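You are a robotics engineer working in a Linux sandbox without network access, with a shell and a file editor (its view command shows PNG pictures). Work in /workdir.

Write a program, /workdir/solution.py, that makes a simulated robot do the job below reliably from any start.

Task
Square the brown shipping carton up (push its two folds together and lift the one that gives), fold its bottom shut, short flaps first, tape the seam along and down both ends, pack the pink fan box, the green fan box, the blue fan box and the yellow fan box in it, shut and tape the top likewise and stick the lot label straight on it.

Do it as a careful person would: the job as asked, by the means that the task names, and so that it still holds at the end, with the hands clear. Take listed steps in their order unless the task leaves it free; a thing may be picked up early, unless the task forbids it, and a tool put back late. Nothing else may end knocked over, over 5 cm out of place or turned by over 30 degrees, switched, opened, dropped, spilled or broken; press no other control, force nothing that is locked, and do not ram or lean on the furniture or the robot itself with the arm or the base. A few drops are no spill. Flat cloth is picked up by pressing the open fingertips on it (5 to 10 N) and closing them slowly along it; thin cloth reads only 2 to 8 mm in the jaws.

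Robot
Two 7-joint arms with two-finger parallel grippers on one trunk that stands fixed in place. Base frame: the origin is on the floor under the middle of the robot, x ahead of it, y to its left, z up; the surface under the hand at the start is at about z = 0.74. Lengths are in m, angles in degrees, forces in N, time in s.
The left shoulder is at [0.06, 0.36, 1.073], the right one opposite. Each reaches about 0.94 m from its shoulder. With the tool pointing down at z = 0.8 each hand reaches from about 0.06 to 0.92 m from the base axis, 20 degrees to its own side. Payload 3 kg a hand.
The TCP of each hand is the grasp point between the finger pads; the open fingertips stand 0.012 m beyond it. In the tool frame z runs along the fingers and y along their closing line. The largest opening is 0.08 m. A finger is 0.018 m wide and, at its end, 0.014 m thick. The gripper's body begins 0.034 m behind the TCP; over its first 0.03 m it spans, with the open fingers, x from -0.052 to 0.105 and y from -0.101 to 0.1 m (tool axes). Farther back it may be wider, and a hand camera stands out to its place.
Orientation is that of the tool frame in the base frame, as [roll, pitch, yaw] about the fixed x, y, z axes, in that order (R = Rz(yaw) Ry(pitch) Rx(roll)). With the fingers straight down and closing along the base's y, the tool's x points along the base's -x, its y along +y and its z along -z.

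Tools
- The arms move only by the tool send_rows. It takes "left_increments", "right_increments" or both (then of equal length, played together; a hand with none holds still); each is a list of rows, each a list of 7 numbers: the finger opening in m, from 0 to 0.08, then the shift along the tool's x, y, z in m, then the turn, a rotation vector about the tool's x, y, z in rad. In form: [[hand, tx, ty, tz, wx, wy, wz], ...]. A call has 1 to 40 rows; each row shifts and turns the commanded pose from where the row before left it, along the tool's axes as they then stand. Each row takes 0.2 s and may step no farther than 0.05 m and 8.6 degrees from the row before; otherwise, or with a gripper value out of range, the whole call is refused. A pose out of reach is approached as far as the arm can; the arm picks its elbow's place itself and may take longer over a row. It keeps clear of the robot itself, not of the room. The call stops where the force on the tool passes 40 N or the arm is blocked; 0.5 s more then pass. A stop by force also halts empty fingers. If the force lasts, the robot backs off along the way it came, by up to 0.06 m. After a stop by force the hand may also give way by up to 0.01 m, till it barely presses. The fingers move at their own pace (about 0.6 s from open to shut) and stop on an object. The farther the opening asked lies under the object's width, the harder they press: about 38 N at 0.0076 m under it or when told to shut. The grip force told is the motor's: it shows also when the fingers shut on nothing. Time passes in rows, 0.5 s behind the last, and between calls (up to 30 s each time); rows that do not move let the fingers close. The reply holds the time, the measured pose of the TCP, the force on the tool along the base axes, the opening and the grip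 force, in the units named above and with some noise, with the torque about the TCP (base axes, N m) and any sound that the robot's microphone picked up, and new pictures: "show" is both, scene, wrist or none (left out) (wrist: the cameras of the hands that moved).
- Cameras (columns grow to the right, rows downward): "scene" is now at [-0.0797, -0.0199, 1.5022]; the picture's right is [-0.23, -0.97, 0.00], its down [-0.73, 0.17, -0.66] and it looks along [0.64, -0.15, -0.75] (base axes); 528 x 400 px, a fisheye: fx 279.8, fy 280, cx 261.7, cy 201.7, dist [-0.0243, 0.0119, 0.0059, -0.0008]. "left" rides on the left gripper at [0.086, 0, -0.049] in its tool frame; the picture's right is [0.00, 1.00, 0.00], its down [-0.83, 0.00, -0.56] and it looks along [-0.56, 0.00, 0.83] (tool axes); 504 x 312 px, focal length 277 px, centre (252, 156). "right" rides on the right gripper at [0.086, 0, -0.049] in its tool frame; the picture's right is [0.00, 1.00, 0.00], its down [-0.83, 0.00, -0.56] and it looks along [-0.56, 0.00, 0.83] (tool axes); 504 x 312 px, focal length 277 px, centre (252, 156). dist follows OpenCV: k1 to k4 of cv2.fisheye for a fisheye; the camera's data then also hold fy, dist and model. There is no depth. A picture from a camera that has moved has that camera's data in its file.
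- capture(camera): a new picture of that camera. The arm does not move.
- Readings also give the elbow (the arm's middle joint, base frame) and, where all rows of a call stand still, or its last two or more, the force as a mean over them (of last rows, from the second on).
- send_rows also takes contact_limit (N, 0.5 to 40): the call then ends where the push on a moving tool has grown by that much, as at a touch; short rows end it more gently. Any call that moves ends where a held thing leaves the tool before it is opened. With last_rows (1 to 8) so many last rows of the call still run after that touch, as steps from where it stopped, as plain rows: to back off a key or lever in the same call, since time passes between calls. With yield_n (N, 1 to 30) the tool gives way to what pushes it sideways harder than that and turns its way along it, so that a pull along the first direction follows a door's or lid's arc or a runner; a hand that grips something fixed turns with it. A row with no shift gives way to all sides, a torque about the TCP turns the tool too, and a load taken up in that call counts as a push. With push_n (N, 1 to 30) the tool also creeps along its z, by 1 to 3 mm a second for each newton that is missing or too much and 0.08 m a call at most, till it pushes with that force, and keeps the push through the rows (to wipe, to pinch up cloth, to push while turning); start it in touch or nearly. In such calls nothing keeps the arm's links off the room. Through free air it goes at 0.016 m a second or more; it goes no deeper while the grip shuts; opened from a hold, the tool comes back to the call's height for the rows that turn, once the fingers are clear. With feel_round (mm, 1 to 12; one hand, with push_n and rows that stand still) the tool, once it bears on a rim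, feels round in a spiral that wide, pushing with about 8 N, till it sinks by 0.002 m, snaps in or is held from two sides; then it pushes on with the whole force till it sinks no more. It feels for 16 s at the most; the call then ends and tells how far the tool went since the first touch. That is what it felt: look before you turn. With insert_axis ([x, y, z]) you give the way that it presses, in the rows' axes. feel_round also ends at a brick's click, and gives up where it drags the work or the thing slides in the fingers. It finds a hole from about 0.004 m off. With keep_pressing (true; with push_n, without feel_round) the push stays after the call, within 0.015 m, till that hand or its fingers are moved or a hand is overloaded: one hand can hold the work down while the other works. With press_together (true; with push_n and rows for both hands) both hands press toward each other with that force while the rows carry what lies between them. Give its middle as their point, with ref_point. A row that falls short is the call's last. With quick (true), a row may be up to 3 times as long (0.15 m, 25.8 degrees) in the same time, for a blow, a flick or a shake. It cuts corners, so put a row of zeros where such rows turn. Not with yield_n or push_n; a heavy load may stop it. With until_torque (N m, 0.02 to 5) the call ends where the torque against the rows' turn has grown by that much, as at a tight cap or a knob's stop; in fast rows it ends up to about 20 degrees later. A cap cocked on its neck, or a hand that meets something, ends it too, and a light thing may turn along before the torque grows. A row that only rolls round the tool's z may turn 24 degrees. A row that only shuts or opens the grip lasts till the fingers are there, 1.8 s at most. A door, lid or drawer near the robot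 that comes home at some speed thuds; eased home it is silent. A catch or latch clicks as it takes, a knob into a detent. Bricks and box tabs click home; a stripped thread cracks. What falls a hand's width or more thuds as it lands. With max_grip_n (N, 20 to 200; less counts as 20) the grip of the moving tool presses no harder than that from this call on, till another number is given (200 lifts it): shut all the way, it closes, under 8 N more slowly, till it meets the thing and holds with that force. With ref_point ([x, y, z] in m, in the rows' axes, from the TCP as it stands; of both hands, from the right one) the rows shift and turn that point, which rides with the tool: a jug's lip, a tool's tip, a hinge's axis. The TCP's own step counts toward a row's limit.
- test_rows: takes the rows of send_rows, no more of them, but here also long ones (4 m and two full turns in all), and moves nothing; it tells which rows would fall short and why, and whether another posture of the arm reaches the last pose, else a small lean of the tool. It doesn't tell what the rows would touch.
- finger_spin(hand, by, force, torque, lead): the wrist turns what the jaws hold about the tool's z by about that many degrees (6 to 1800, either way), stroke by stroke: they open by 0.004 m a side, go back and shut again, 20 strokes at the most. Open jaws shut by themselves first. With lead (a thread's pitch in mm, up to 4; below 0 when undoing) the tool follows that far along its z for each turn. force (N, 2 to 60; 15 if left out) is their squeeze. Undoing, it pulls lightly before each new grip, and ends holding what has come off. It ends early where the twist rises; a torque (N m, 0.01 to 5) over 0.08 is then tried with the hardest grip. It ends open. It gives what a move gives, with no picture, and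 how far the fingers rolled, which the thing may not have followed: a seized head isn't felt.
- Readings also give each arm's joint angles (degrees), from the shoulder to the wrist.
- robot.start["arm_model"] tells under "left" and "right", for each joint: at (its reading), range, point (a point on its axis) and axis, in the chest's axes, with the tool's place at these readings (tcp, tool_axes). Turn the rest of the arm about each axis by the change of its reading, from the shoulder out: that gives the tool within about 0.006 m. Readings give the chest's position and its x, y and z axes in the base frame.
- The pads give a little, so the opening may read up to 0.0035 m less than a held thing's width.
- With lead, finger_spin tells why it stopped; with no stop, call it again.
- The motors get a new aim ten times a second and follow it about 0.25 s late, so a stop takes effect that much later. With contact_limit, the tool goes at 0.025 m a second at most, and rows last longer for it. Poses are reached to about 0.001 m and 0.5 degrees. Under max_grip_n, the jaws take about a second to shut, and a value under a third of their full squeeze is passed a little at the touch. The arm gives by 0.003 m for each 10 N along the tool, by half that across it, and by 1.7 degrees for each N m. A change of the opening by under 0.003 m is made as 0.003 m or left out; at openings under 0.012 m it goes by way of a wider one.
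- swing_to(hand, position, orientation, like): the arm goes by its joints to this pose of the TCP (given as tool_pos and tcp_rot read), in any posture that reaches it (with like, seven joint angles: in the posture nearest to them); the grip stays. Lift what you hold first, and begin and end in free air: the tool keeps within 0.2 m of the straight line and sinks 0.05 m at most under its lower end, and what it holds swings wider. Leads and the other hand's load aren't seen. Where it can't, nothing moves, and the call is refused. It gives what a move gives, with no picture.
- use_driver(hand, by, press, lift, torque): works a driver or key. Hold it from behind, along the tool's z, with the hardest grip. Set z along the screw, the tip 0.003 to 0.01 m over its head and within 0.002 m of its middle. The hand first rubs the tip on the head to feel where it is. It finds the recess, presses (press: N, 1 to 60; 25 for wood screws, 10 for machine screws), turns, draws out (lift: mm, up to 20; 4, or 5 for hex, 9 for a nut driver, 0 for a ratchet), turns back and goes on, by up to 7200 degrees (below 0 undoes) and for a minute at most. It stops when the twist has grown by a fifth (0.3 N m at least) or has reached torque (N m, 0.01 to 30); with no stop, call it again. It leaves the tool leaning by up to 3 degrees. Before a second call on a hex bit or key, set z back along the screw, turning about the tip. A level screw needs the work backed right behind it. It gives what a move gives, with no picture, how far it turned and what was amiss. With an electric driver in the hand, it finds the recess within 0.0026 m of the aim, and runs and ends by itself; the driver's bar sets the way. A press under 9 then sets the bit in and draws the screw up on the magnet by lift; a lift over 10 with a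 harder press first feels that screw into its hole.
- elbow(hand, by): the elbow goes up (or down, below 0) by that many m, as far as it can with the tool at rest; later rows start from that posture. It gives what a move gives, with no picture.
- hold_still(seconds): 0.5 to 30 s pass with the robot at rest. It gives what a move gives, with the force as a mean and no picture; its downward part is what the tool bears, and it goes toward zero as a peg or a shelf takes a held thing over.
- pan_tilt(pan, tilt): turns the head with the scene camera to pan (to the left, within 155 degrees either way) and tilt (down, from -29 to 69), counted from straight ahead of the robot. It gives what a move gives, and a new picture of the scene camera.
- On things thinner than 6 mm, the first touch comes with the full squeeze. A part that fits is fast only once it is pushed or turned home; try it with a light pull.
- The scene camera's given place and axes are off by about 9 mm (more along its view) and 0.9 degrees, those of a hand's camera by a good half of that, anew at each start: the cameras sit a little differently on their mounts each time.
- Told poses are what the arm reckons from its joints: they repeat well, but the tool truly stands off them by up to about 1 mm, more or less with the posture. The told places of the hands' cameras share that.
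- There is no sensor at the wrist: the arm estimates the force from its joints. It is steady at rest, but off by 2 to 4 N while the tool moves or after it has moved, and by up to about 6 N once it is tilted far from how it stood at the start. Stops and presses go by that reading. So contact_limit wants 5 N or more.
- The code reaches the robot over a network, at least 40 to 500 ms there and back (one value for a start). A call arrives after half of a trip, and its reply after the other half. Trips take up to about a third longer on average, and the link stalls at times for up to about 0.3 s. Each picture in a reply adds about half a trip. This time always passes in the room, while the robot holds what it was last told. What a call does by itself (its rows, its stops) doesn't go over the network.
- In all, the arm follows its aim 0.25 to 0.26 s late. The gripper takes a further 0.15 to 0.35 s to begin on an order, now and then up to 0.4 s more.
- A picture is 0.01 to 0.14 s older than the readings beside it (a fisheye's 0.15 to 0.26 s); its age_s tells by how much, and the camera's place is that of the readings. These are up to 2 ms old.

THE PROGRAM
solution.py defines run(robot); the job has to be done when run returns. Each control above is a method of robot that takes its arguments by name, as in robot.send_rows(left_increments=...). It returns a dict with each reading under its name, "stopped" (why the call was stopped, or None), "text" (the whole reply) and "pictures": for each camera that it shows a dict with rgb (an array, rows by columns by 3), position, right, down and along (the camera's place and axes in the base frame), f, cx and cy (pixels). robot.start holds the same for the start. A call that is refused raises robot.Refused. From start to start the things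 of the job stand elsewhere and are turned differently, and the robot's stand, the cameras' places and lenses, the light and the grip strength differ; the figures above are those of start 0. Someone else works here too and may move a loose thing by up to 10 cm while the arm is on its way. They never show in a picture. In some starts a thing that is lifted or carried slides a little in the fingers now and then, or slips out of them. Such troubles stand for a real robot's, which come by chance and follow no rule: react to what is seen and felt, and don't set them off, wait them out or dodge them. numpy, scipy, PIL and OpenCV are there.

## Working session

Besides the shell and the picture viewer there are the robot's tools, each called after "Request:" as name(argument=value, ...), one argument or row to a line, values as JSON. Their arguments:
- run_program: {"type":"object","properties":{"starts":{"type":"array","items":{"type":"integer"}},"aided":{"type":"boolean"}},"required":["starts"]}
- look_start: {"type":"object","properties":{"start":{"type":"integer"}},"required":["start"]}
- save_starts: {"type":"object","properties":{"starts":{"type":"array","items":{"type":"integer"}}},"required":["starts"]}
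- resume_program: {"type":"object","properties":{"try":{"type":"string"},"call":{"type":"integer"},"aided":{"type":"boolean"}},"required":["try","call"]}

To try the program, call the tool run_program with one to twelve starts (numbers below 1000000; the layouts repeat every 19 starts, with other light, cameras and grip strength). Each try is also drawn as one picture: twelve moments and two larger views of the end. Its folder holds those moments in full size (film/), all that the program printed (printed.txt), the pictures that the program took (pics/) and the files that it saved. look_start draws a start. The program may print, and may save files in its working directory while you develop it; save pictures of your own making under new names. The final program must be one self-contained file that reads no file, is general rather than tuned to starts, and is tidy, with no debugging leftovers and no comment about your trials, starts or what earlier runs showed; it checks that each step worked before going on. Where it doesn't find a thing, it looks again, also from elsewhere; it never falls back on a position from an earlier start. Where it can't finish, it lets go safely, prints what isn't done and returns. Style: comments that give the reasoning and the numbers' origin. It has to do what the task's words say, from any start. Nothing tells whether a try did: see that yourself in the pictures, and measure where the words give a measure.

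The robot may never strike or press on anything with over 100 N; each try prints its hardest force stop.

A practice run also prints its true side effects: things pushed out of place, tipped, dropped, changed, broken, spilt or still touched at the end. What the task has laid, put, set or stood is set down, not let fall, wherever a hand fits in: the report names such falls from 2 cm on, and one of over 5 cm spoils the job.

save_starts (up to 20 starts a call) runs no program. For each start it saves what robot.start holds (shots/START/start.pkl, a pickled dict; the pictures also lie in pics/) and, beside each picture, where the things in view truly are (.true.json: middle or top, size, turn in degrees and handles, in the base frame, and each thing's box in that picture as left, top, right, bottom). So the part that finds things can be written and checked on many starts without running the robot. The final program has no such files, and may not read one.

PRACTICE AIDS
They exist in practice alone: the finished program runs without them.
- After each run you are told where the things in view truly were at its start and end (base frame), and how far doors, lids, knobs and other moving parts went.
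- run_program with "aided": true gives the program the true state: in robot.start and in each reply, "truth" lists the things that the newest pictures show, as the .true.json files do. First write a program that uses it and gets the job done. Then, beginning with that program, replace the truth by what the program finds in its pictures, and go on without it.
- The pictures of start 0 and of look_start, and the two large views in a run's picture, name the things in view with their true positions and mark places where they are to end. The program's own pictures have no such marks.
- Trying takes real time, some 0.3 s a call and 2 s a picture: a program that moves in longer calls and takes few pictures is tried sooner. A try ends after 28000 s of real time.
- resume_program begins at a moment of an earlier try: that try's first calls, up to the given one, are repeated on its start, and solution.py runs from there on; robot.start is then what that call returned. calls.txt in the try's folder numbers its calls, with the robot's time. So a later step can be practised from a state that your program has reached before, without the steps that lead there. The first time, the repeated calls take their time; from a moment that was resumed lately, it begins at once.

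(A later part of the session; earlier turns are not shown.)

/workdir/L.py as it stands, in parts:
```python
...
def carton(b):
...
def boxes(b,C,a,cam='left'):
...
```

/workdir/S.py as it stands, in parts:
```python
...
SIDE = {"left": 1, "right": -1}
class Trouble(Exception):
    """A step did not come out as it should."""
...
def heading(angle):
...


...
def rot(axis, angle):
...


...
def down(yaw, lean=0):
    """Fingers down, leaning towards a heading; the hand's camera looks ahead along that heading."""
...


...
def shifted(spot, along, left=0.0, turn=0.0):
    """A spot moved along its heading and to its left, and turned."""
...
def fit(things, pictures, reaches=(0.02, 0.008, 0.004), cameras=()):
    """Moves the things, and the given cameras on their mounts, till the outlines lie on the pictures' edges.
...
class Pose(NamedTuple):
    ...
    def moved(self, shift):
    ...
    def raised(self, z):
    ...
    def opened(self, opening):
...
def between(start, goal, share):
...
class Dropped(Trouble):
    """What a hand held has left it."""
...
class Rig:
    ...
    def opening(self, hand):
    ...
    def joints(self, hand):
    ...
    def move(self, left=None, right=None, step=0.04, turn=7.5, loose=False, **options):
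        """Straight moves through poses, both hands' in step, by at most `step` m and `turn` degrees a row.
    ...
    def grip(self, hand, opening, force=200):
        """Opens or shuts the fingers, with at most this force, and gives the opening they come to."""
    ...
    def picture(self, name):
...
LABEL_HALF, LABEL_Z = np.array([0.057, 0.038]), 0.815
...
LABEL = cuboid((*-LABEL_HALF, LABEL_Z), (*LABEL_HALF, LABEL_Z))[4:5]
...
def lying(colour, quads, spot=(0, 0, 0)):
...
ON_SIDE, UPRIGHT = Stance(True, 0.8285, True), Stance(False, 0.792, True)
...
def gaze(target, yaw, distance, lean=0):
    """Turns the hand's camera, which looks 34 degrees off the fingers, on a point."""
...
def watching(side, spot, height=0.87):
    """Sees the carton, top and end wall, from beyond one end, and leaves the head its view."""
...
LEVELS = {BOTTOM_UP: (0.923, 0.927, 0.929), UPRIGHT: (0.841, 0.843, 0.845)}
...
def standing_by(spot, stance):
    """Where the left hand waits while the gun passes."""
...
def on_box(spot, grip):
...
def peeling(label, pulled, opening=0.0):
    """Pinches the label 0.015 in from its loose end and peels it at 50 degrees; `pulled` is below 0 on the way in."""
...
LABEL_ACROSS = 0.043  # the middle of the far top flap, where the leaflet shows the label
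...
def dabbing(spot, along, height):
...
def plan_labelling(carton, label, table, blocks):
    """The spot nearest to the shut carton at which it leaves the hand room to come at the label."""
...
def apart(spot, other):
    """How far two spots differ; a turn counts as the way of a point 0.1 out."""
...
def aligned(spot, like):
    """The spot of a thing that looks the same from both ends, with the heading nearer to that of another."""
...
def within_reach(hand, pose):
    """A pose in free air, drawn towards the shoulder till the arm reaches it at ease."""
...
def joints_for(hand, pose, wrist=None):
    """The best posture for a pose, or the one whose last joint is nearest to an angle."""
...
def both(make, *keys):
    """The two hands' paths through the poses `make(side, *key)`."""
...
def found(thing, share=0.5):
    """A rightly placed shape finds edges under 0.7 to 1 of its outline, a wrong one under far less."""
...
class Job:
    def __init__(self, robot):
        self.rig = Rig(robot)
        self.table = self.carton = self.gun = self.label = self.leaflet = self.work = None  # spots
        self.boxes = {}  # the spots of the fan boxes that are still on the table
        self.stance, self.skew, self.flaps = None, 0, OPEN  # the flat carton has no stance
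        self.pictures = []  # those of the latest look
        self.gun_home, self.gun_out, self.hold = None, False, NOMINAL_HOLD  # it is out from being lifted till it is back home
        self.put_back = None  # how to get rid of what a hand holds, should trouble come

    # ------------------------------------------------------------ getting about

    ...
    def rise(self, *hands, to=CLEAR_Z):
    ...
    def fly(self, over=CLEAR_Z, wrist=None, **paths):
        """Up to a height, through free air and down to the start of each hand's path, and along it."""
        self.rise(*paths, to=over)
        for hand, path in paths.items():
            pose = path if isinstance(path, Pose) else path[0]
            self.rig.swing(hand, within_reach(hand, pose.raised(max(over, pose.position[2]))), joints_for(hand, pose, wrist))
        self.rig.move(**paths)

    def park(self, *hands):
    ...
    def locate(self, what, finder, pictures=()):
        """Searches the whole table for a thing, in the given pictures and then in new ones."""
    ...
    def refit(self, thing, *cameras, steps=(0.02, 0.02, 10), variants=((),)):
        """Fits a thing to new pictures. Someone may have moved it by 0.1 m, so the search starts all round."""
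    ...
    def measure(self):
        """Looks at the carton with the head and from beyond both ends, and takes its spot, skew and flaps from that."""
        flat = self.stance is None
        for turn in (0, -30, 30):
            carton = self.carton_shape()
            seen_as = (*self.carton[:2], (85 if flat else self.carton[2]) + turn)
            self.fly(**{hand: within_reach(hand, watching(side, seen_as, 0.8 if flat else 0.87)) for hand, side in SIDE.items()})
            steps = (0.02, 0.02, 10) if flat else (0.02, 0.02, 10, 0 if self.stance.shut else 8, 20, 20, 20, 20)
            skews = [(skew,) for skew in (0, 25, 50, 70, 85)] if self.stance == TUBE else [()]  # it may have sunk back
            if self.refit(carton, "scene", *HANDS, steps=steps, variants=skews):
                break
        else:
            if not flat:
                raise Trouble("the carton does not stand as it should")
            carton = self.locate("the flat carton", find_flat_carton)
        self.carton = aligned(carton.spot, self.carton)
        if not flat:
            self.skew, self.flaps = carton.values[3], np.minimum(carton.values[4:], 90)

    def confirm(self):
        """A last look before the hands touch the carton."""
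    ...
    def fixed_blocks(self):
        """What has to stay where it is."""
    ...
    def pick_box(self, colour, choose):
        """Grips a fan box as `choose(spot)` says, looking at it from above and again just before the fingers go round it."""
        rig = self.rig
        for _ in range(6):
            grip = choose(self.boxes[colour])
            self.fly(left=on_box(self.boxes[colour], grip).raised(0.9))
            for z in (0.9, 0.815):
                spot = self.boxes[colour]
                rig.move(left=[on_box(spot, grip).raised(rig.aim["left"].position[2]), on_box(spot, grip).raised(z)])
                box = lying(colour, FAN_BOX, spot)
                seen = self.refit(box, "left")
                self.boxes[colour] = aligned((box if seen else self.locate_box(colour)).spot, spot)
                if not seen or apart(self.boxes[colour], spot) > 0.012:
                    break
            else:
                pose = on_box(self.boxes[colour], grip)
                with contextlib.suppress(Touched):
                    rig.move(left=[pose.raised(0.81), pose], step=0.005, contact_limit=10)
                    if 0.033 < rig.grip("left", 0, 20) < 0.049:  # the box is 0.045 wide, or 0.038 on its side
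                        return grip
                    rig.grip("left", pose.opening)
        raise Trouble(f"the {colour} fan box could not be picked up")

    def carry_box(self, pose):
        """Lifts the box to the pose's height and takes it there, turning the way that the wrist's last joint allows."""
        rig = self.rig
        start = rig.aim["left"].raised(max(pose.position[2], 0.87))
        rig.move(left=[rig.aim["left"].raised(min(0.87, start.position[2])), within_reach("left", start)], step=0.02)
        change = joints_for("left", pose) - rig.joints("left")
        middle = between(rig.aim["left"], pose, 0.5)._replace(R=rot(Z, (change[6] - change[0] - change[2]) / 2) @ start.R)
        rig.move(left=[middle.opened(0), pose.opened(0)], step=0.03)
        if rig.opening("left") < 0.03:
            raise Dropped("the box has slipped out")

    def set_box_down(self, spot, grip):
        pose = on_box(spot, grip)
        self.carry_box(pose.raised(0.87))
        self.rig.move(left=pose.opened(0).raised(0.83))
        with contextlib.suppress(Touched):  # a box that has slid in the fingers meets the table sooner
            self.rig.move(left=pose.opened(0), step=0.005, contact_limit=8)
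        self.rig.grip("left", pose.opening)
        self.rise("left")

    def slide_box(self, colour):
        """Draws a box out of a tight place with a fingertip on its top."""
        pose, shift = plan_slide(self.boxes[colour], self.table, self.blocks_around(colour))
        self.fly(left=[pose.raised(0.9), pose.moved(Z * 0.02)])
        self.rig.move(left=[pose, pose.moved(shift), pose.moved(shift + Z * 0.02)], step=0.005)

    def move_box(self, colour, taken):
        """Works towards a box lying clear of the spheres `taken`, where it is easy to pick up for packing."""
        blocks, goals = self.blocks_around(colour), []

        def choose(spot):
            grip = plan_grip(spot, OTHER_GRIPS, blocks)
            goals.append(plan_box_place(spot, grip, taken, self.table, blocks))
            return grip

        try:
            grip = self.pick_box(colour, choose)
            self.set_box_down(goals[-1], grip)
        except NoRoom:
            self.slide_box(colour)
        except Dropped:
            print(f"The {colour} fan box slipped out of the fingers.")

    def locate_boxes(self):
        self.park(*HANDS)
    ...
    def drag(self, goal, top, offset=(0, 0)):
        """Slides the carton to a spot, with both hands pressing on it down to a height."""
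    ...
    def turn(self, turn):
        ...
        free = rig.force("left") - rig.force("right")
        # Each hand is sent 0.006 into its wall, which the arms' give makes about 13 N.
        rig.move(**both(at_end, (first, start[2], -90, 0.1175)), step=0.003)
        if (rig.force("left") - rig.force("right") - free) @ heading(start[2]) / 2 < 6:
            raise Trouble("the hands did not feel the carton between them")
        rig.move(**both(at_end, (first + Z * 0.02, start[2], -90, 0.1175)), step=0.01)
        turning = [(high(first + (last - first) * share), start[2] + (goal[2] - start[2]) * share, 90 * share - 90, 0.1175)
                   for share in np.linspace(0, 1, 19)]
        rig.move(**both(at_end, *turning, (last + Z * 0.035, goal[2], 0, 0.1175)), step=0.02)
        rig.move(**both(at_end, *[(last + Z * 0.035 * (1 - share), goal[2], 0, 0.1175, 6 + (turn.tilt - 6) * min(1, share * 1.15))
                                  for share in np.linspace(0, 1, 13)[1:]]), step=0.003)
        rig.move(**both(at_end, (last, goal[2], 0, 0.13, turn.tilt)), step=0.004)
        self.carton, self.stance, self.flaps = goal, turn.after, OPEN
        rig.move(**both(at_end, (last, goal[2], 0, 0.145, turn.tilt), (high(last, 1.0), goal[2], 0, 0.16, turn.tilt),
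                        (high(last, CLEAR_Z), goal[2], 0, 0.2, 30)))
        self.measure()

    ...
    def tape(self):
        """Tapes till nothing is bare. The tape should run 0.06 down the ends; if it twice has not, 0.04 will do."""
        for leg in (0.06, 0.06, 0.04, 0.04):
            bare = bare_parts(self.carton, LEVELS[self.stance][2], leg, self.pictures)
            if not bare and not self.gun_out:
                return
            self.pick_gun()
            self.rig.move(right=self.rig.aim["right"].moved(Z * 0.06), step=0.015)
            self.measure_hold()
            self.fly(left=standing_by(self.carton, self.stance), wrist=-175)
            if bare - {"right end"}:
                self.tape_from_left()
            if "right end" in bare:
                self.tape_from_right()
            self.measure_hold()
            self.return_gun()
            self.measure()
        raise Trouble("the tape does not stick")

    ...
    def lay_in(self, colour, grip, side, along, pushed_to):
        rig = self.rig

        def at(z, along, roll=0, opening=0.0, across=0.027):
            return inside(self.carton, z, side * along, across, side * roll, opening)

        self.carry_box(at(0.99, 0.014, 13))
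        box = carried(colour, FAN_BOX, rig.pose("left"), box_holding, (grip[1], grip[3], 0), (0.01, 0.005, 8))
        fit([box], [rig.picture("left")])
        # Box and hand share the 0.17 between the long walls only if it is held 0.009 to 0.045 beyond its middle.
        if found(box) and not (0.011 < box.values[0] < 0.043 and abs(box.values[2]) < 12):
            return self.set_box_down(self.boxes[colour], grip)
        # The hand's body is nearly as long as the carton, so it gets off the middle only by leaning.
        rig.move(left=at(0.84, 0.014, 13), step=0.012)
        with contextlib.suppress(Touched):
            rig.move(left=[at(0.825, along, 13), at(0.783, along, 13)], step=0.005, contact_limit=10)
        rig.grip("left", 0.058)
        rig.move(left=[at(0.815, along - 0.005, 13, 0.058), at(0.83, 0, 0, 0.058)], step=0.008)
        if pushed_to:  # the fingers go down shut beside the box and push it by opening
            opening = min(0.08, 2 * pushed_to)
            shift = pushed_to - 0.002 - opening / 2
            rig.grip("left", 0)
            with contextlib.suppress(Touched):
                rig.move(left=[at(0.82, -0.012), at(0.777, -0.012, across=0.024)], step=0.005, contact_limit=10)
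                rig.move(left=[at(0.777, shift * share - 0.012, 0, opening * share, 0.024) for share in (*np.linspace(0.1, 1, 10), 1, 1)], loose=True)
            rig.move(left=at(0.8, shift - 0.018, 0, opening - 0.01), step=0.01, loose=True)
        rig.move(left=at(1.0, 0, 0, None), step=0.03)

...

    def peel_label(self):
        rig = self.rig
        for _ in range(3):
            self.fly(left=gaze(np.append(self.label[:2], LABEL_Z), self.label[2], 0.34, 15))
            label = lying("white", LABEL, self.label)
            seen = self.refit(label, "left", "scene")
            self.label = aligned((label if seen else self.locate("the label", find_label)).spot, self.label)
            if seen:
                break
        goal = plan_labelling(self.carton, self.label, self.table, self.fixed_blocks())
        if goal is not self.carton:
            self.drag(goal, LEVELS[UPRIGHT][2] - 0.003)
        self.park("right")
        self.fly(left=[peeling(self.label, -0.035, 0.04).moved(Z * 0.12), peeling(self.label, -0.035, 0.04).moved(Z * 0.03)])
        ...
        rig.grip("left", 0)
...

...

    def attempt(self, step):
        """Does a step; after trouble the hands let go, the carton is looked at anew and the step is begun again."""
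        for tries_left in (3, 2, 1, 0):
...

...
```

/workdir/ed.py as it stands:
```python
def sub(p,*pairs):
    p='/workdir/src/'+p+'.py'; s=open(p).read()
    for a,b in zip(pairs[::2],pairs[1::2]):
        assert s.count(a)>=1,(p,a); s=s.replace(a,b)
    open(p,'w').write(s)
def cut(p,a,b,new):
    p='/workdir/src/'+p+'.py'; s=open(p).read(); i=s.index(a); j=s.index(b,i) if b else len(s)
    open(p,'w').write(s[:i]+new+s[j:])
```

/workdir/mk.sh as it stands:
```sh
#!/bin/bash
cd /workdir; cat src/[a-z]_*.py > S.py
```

View /workdir/runs/084_start4/film.png

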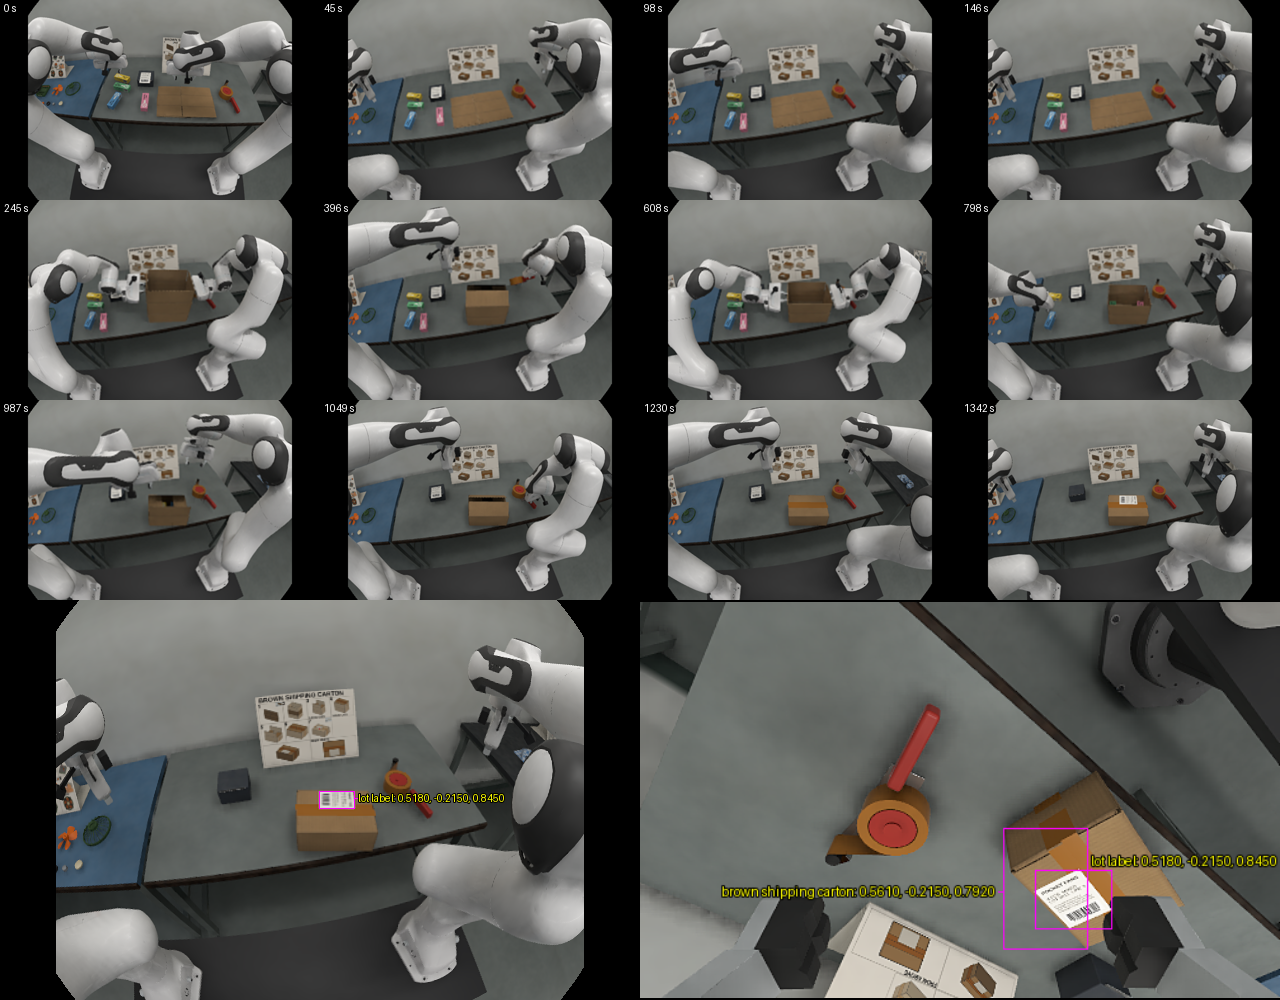

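```bash
cd /workdir && cat > p4.py <<'EOF'
from ed import *
cut('g_job','    def carry_box','    def slide_box','''    def carry_box(self, pose):
        """Takes the box to a pose, level with it or higher, and turning the way that the wrist's last joint allows."""
        rig = self.rig
        height = max(pose.position[2], rig.aim["left"].position[2])
        upward = [rig.aim["left"].raised(0.87)] if rig.aim["left"].position[2] < 0.87 else []
        rig.move(left=[*upward, within_reach("left", rig.aim["left"].raised(height))], step=0.02)
        start, over = rig.aim["left"], within_reach("left", pose.raised(height))
        change = joints_for("left", pose) - rig.joints("left")
        middle = between(start, over, 0.5)._replace(R=rot(Z, (change[6] - change[0] - change[2]) / 2) @ start.R)
        rig.move(left=[way.opened(0) for way in (middle, over, pose)], step=0.03)
        if rig.opening("left") < 0.03:
            raise Dropped("the box has slipped out")

    def set_box_down(self, spot, grip):
        pose = on_box(spot, grip)
        self.carry_box(pose.raised(0.87))
        self.rig.move(left=pose.opened(0).raised(0.83))
        with contextlib.suppress(Touched):  # a box that has slid in the fingers meets the table sooner
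            self.rig.move(left=pose.opened(0), step=0.005, contact_limit=8)
        self.rig.grip("left", pose.opening)
        self.put_back = None
        self.rise("left")

    def return_box(self, spot, grip):
        """From anywhere, the carton included."""
        if self.rig.opening("left") > 0.03:
            self.rise("left", to=1.0)
            self.set_box_down(spot, grip)

''')
sub('g_job','''                        return grip
''','''                        self.put_back = partial(self.return_box, self.boxes[colour], grip)
                        return grip
''','''            print(f"The {colour} fan box slipped out of the fingers.")

    def locate_boxes''','''            self.put_back = None

    def locate_boxes''','''        except Dropped:
            self.put_back = None
''','''        except Dropped:  # it is then looked for with the others
            self.put_back = None
''','''            except Dropped:
                print(f"The {colour} fan box slipped out of the fingers.")
''','''            except Dropped:  # it may still have fallen into the carton
                self.put_back = None
''','''        rig.grip("left", 0.058)
''','''        rig.grip("left", 0.058)
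        self.put_back = None
''','return self.set_box_down(self.boxes[colour], grip)','return self.put_back()',
'''        rig.move(**both(at_end, *turning, (last + Z * 0.035, goal[2], 0, 0.1175)), step=0.02)
''','''        try:
            rig.move(**both(at_end, *turning, (last + Z * 0.035, goal[2], 0, 0.1175)), step=0.02)
        except Trouble:  # it is set down as it stood before the hands let go
            rig.move(**both(at_end, turning[0], (first, start[2], -90, 0.1175)), step=0.01)
            raise
''',
'''        self.put_back = None  # how to get rid''','''        self.label_on = "feeder"  # then "hand", then "carton"
        self.put_back = None  # how to get rid''',
'''        self.rise(*paths, to=over)
        for hand, path in paths.items():''','''        self.rise(*paths, to=over)
        for hand, path in paths.items():''',
'''            self.fly(**{hand: within_reach(hand, watching(side, seen_as, 0.8 if flat else 0.87)) for hand, side in SIDE.items()})
''','''            views = {hand: within_reach(hand, watching(side, seen_as, 0.8 if flat else 0.87)) for hand, side in SIDE.items()}
            self.fly(left=views["left"].opened(0 if self.label_on == "hand" else 0.08), right=views["right"])
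''')
cut('g_job','    def peel_label','    def attempt','''    def sight_label(self):
        """Looks at the label from where the left hand is, and tells if it lies where it was thought to."""
        spot, label = self.label, lying("white", LABEL, self.label)
        seen = self.refit(label, "left", "scene")
        self.label = aligned((label if seen else self.locate("the label", find_label)).spot, spot)
        return seen and apart(self.label, spot) < 0.012

    def peel_label(self):
        """Slides the carton aside if need be, pinches the label's loose end and peels it off the feeder."""
        rig = self.rig
        for _ in range(4):
            self.fly(left=gaze(np.append(self.label[:2], LABEL_Z), self.label[2], 0.34, 15))
            if not self.sight_label():
                continue
            goal = plan_labelling(self.carton, self.label, self.table, self.fixed_blocks())
            if goal is not self.carton:
                self.drag(goal, LEVELS[UPRIGHT][2] - 0.003)
            self.park("right")
            before = peeling(self.label, -0.035, 0.04)
            self.fly(left=[before.moved(Z * 0.12), before.moved(Z * 0.03)])
            if self.sight_label():
                break
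        else:
            raise Trouble("the label does not stay in its place")
        rig.move(left=[peeling(self.label, pulled, 0.04) for pulled in (-0.035, 0)], step=0.005, contact_limit=10)
        rig.grip("left", 0)
        rig.move(left=[peeling(self.label, pulled) for pulled in (0.02, 0.06, 0.115)], step=0.004)
        rig.move(left=rig.aim["left"].moved(Z * 0.06 - heading(self.label[2]) * 0.03), step=0.01)
        self.park("left")
        left_behind = lying("white", LABEL, self.label)
        fit([left_behind], [rig.picture("scene")])
        if found(left_behind):
            raise Trouble("the label has stayed on the feeder")
        self.label_on = "hand"

    def lay_label(self):
        """The left hand lays the hanging end on and pays the label out; the right one holds that end down."""
        rig, lay, dab = self.rig, partial(laying, self.carton), partial(dabbing, self.carton)
        self.fly(left=lay(0, 0.181), right=dab(-0.1, 0.1))
        self.confirm()
        rig.move(left=lay(0, 0.096), step=0.02)
        # The fingertips stay 0.099, the label's free length, from where its end has come down.
        way = (-0.0105, 0.0874), (-0.001, 0.076), (0.007, 0.0655), (0.0145, 0.055), (0.021, 0.045), (0.026, 0.032), (0.031, 0.028)
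        rig.move(left=[lay(*key) for key in way], step=0.004)
        rig.move(right=[dab(-0.08, 0.04), dab(-0.052, 0.012)], step=0.02)
        rig.move(right=[dab(-0.052, -0.003), dab(-0.052, 0.005), dab(-0.03, 0.005), dab(-0.03, -0.003)], step=0.003)
        rig.grip("left", 0.014)
        self.label_on = "carton"
        rig.move(left=[lay(0.055, 0.028, 0.014), lay(0.09, 0.03, 0.014)], step=0.003)
        rig.move(left=lay(0.2, 0.15, 0.014))

    def stick_label(self):
        rig = self.rig
        if self.label_on == "feeder":
            self.peel_label()
        if self.label_on == "hand":
            self.lay_label()
        else:
            self.fly(right=dabbing(self.carton, -0.03, 0.03))
        for along in (-0.01, 0.01, 0.03, 0.045):
            rig.move(right=[rig.aim["right"].moved(Z * 0.015), *[dabbing(self.carton, along, z) for z in (0.012, -0.003)]], step=0.005)
        self.measure()
        label = lying("white", LABEL + Z * (LEVELS[UPRIGHT][2] - LABEL_Z), shifted(self.carton, 0, -LABEL_ACROSS))
        fit([label], self.pictures)
        if not found(label) or abs(label.spot[2] - self.carton[2]) > 5:
            raise Trouble("the label does not lie straight on the carton")

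''')
sub('g_job','''            self.fly(left=standing_by(self.carton, self.stance), wrist=-175)
''','''            self.fly(left=standing_by(self.carton, self.stance), wrist=-175)
''')
EOF
python p4.py; ./dev.py 99; python -c "import solution"
```

```text
(no output)
```

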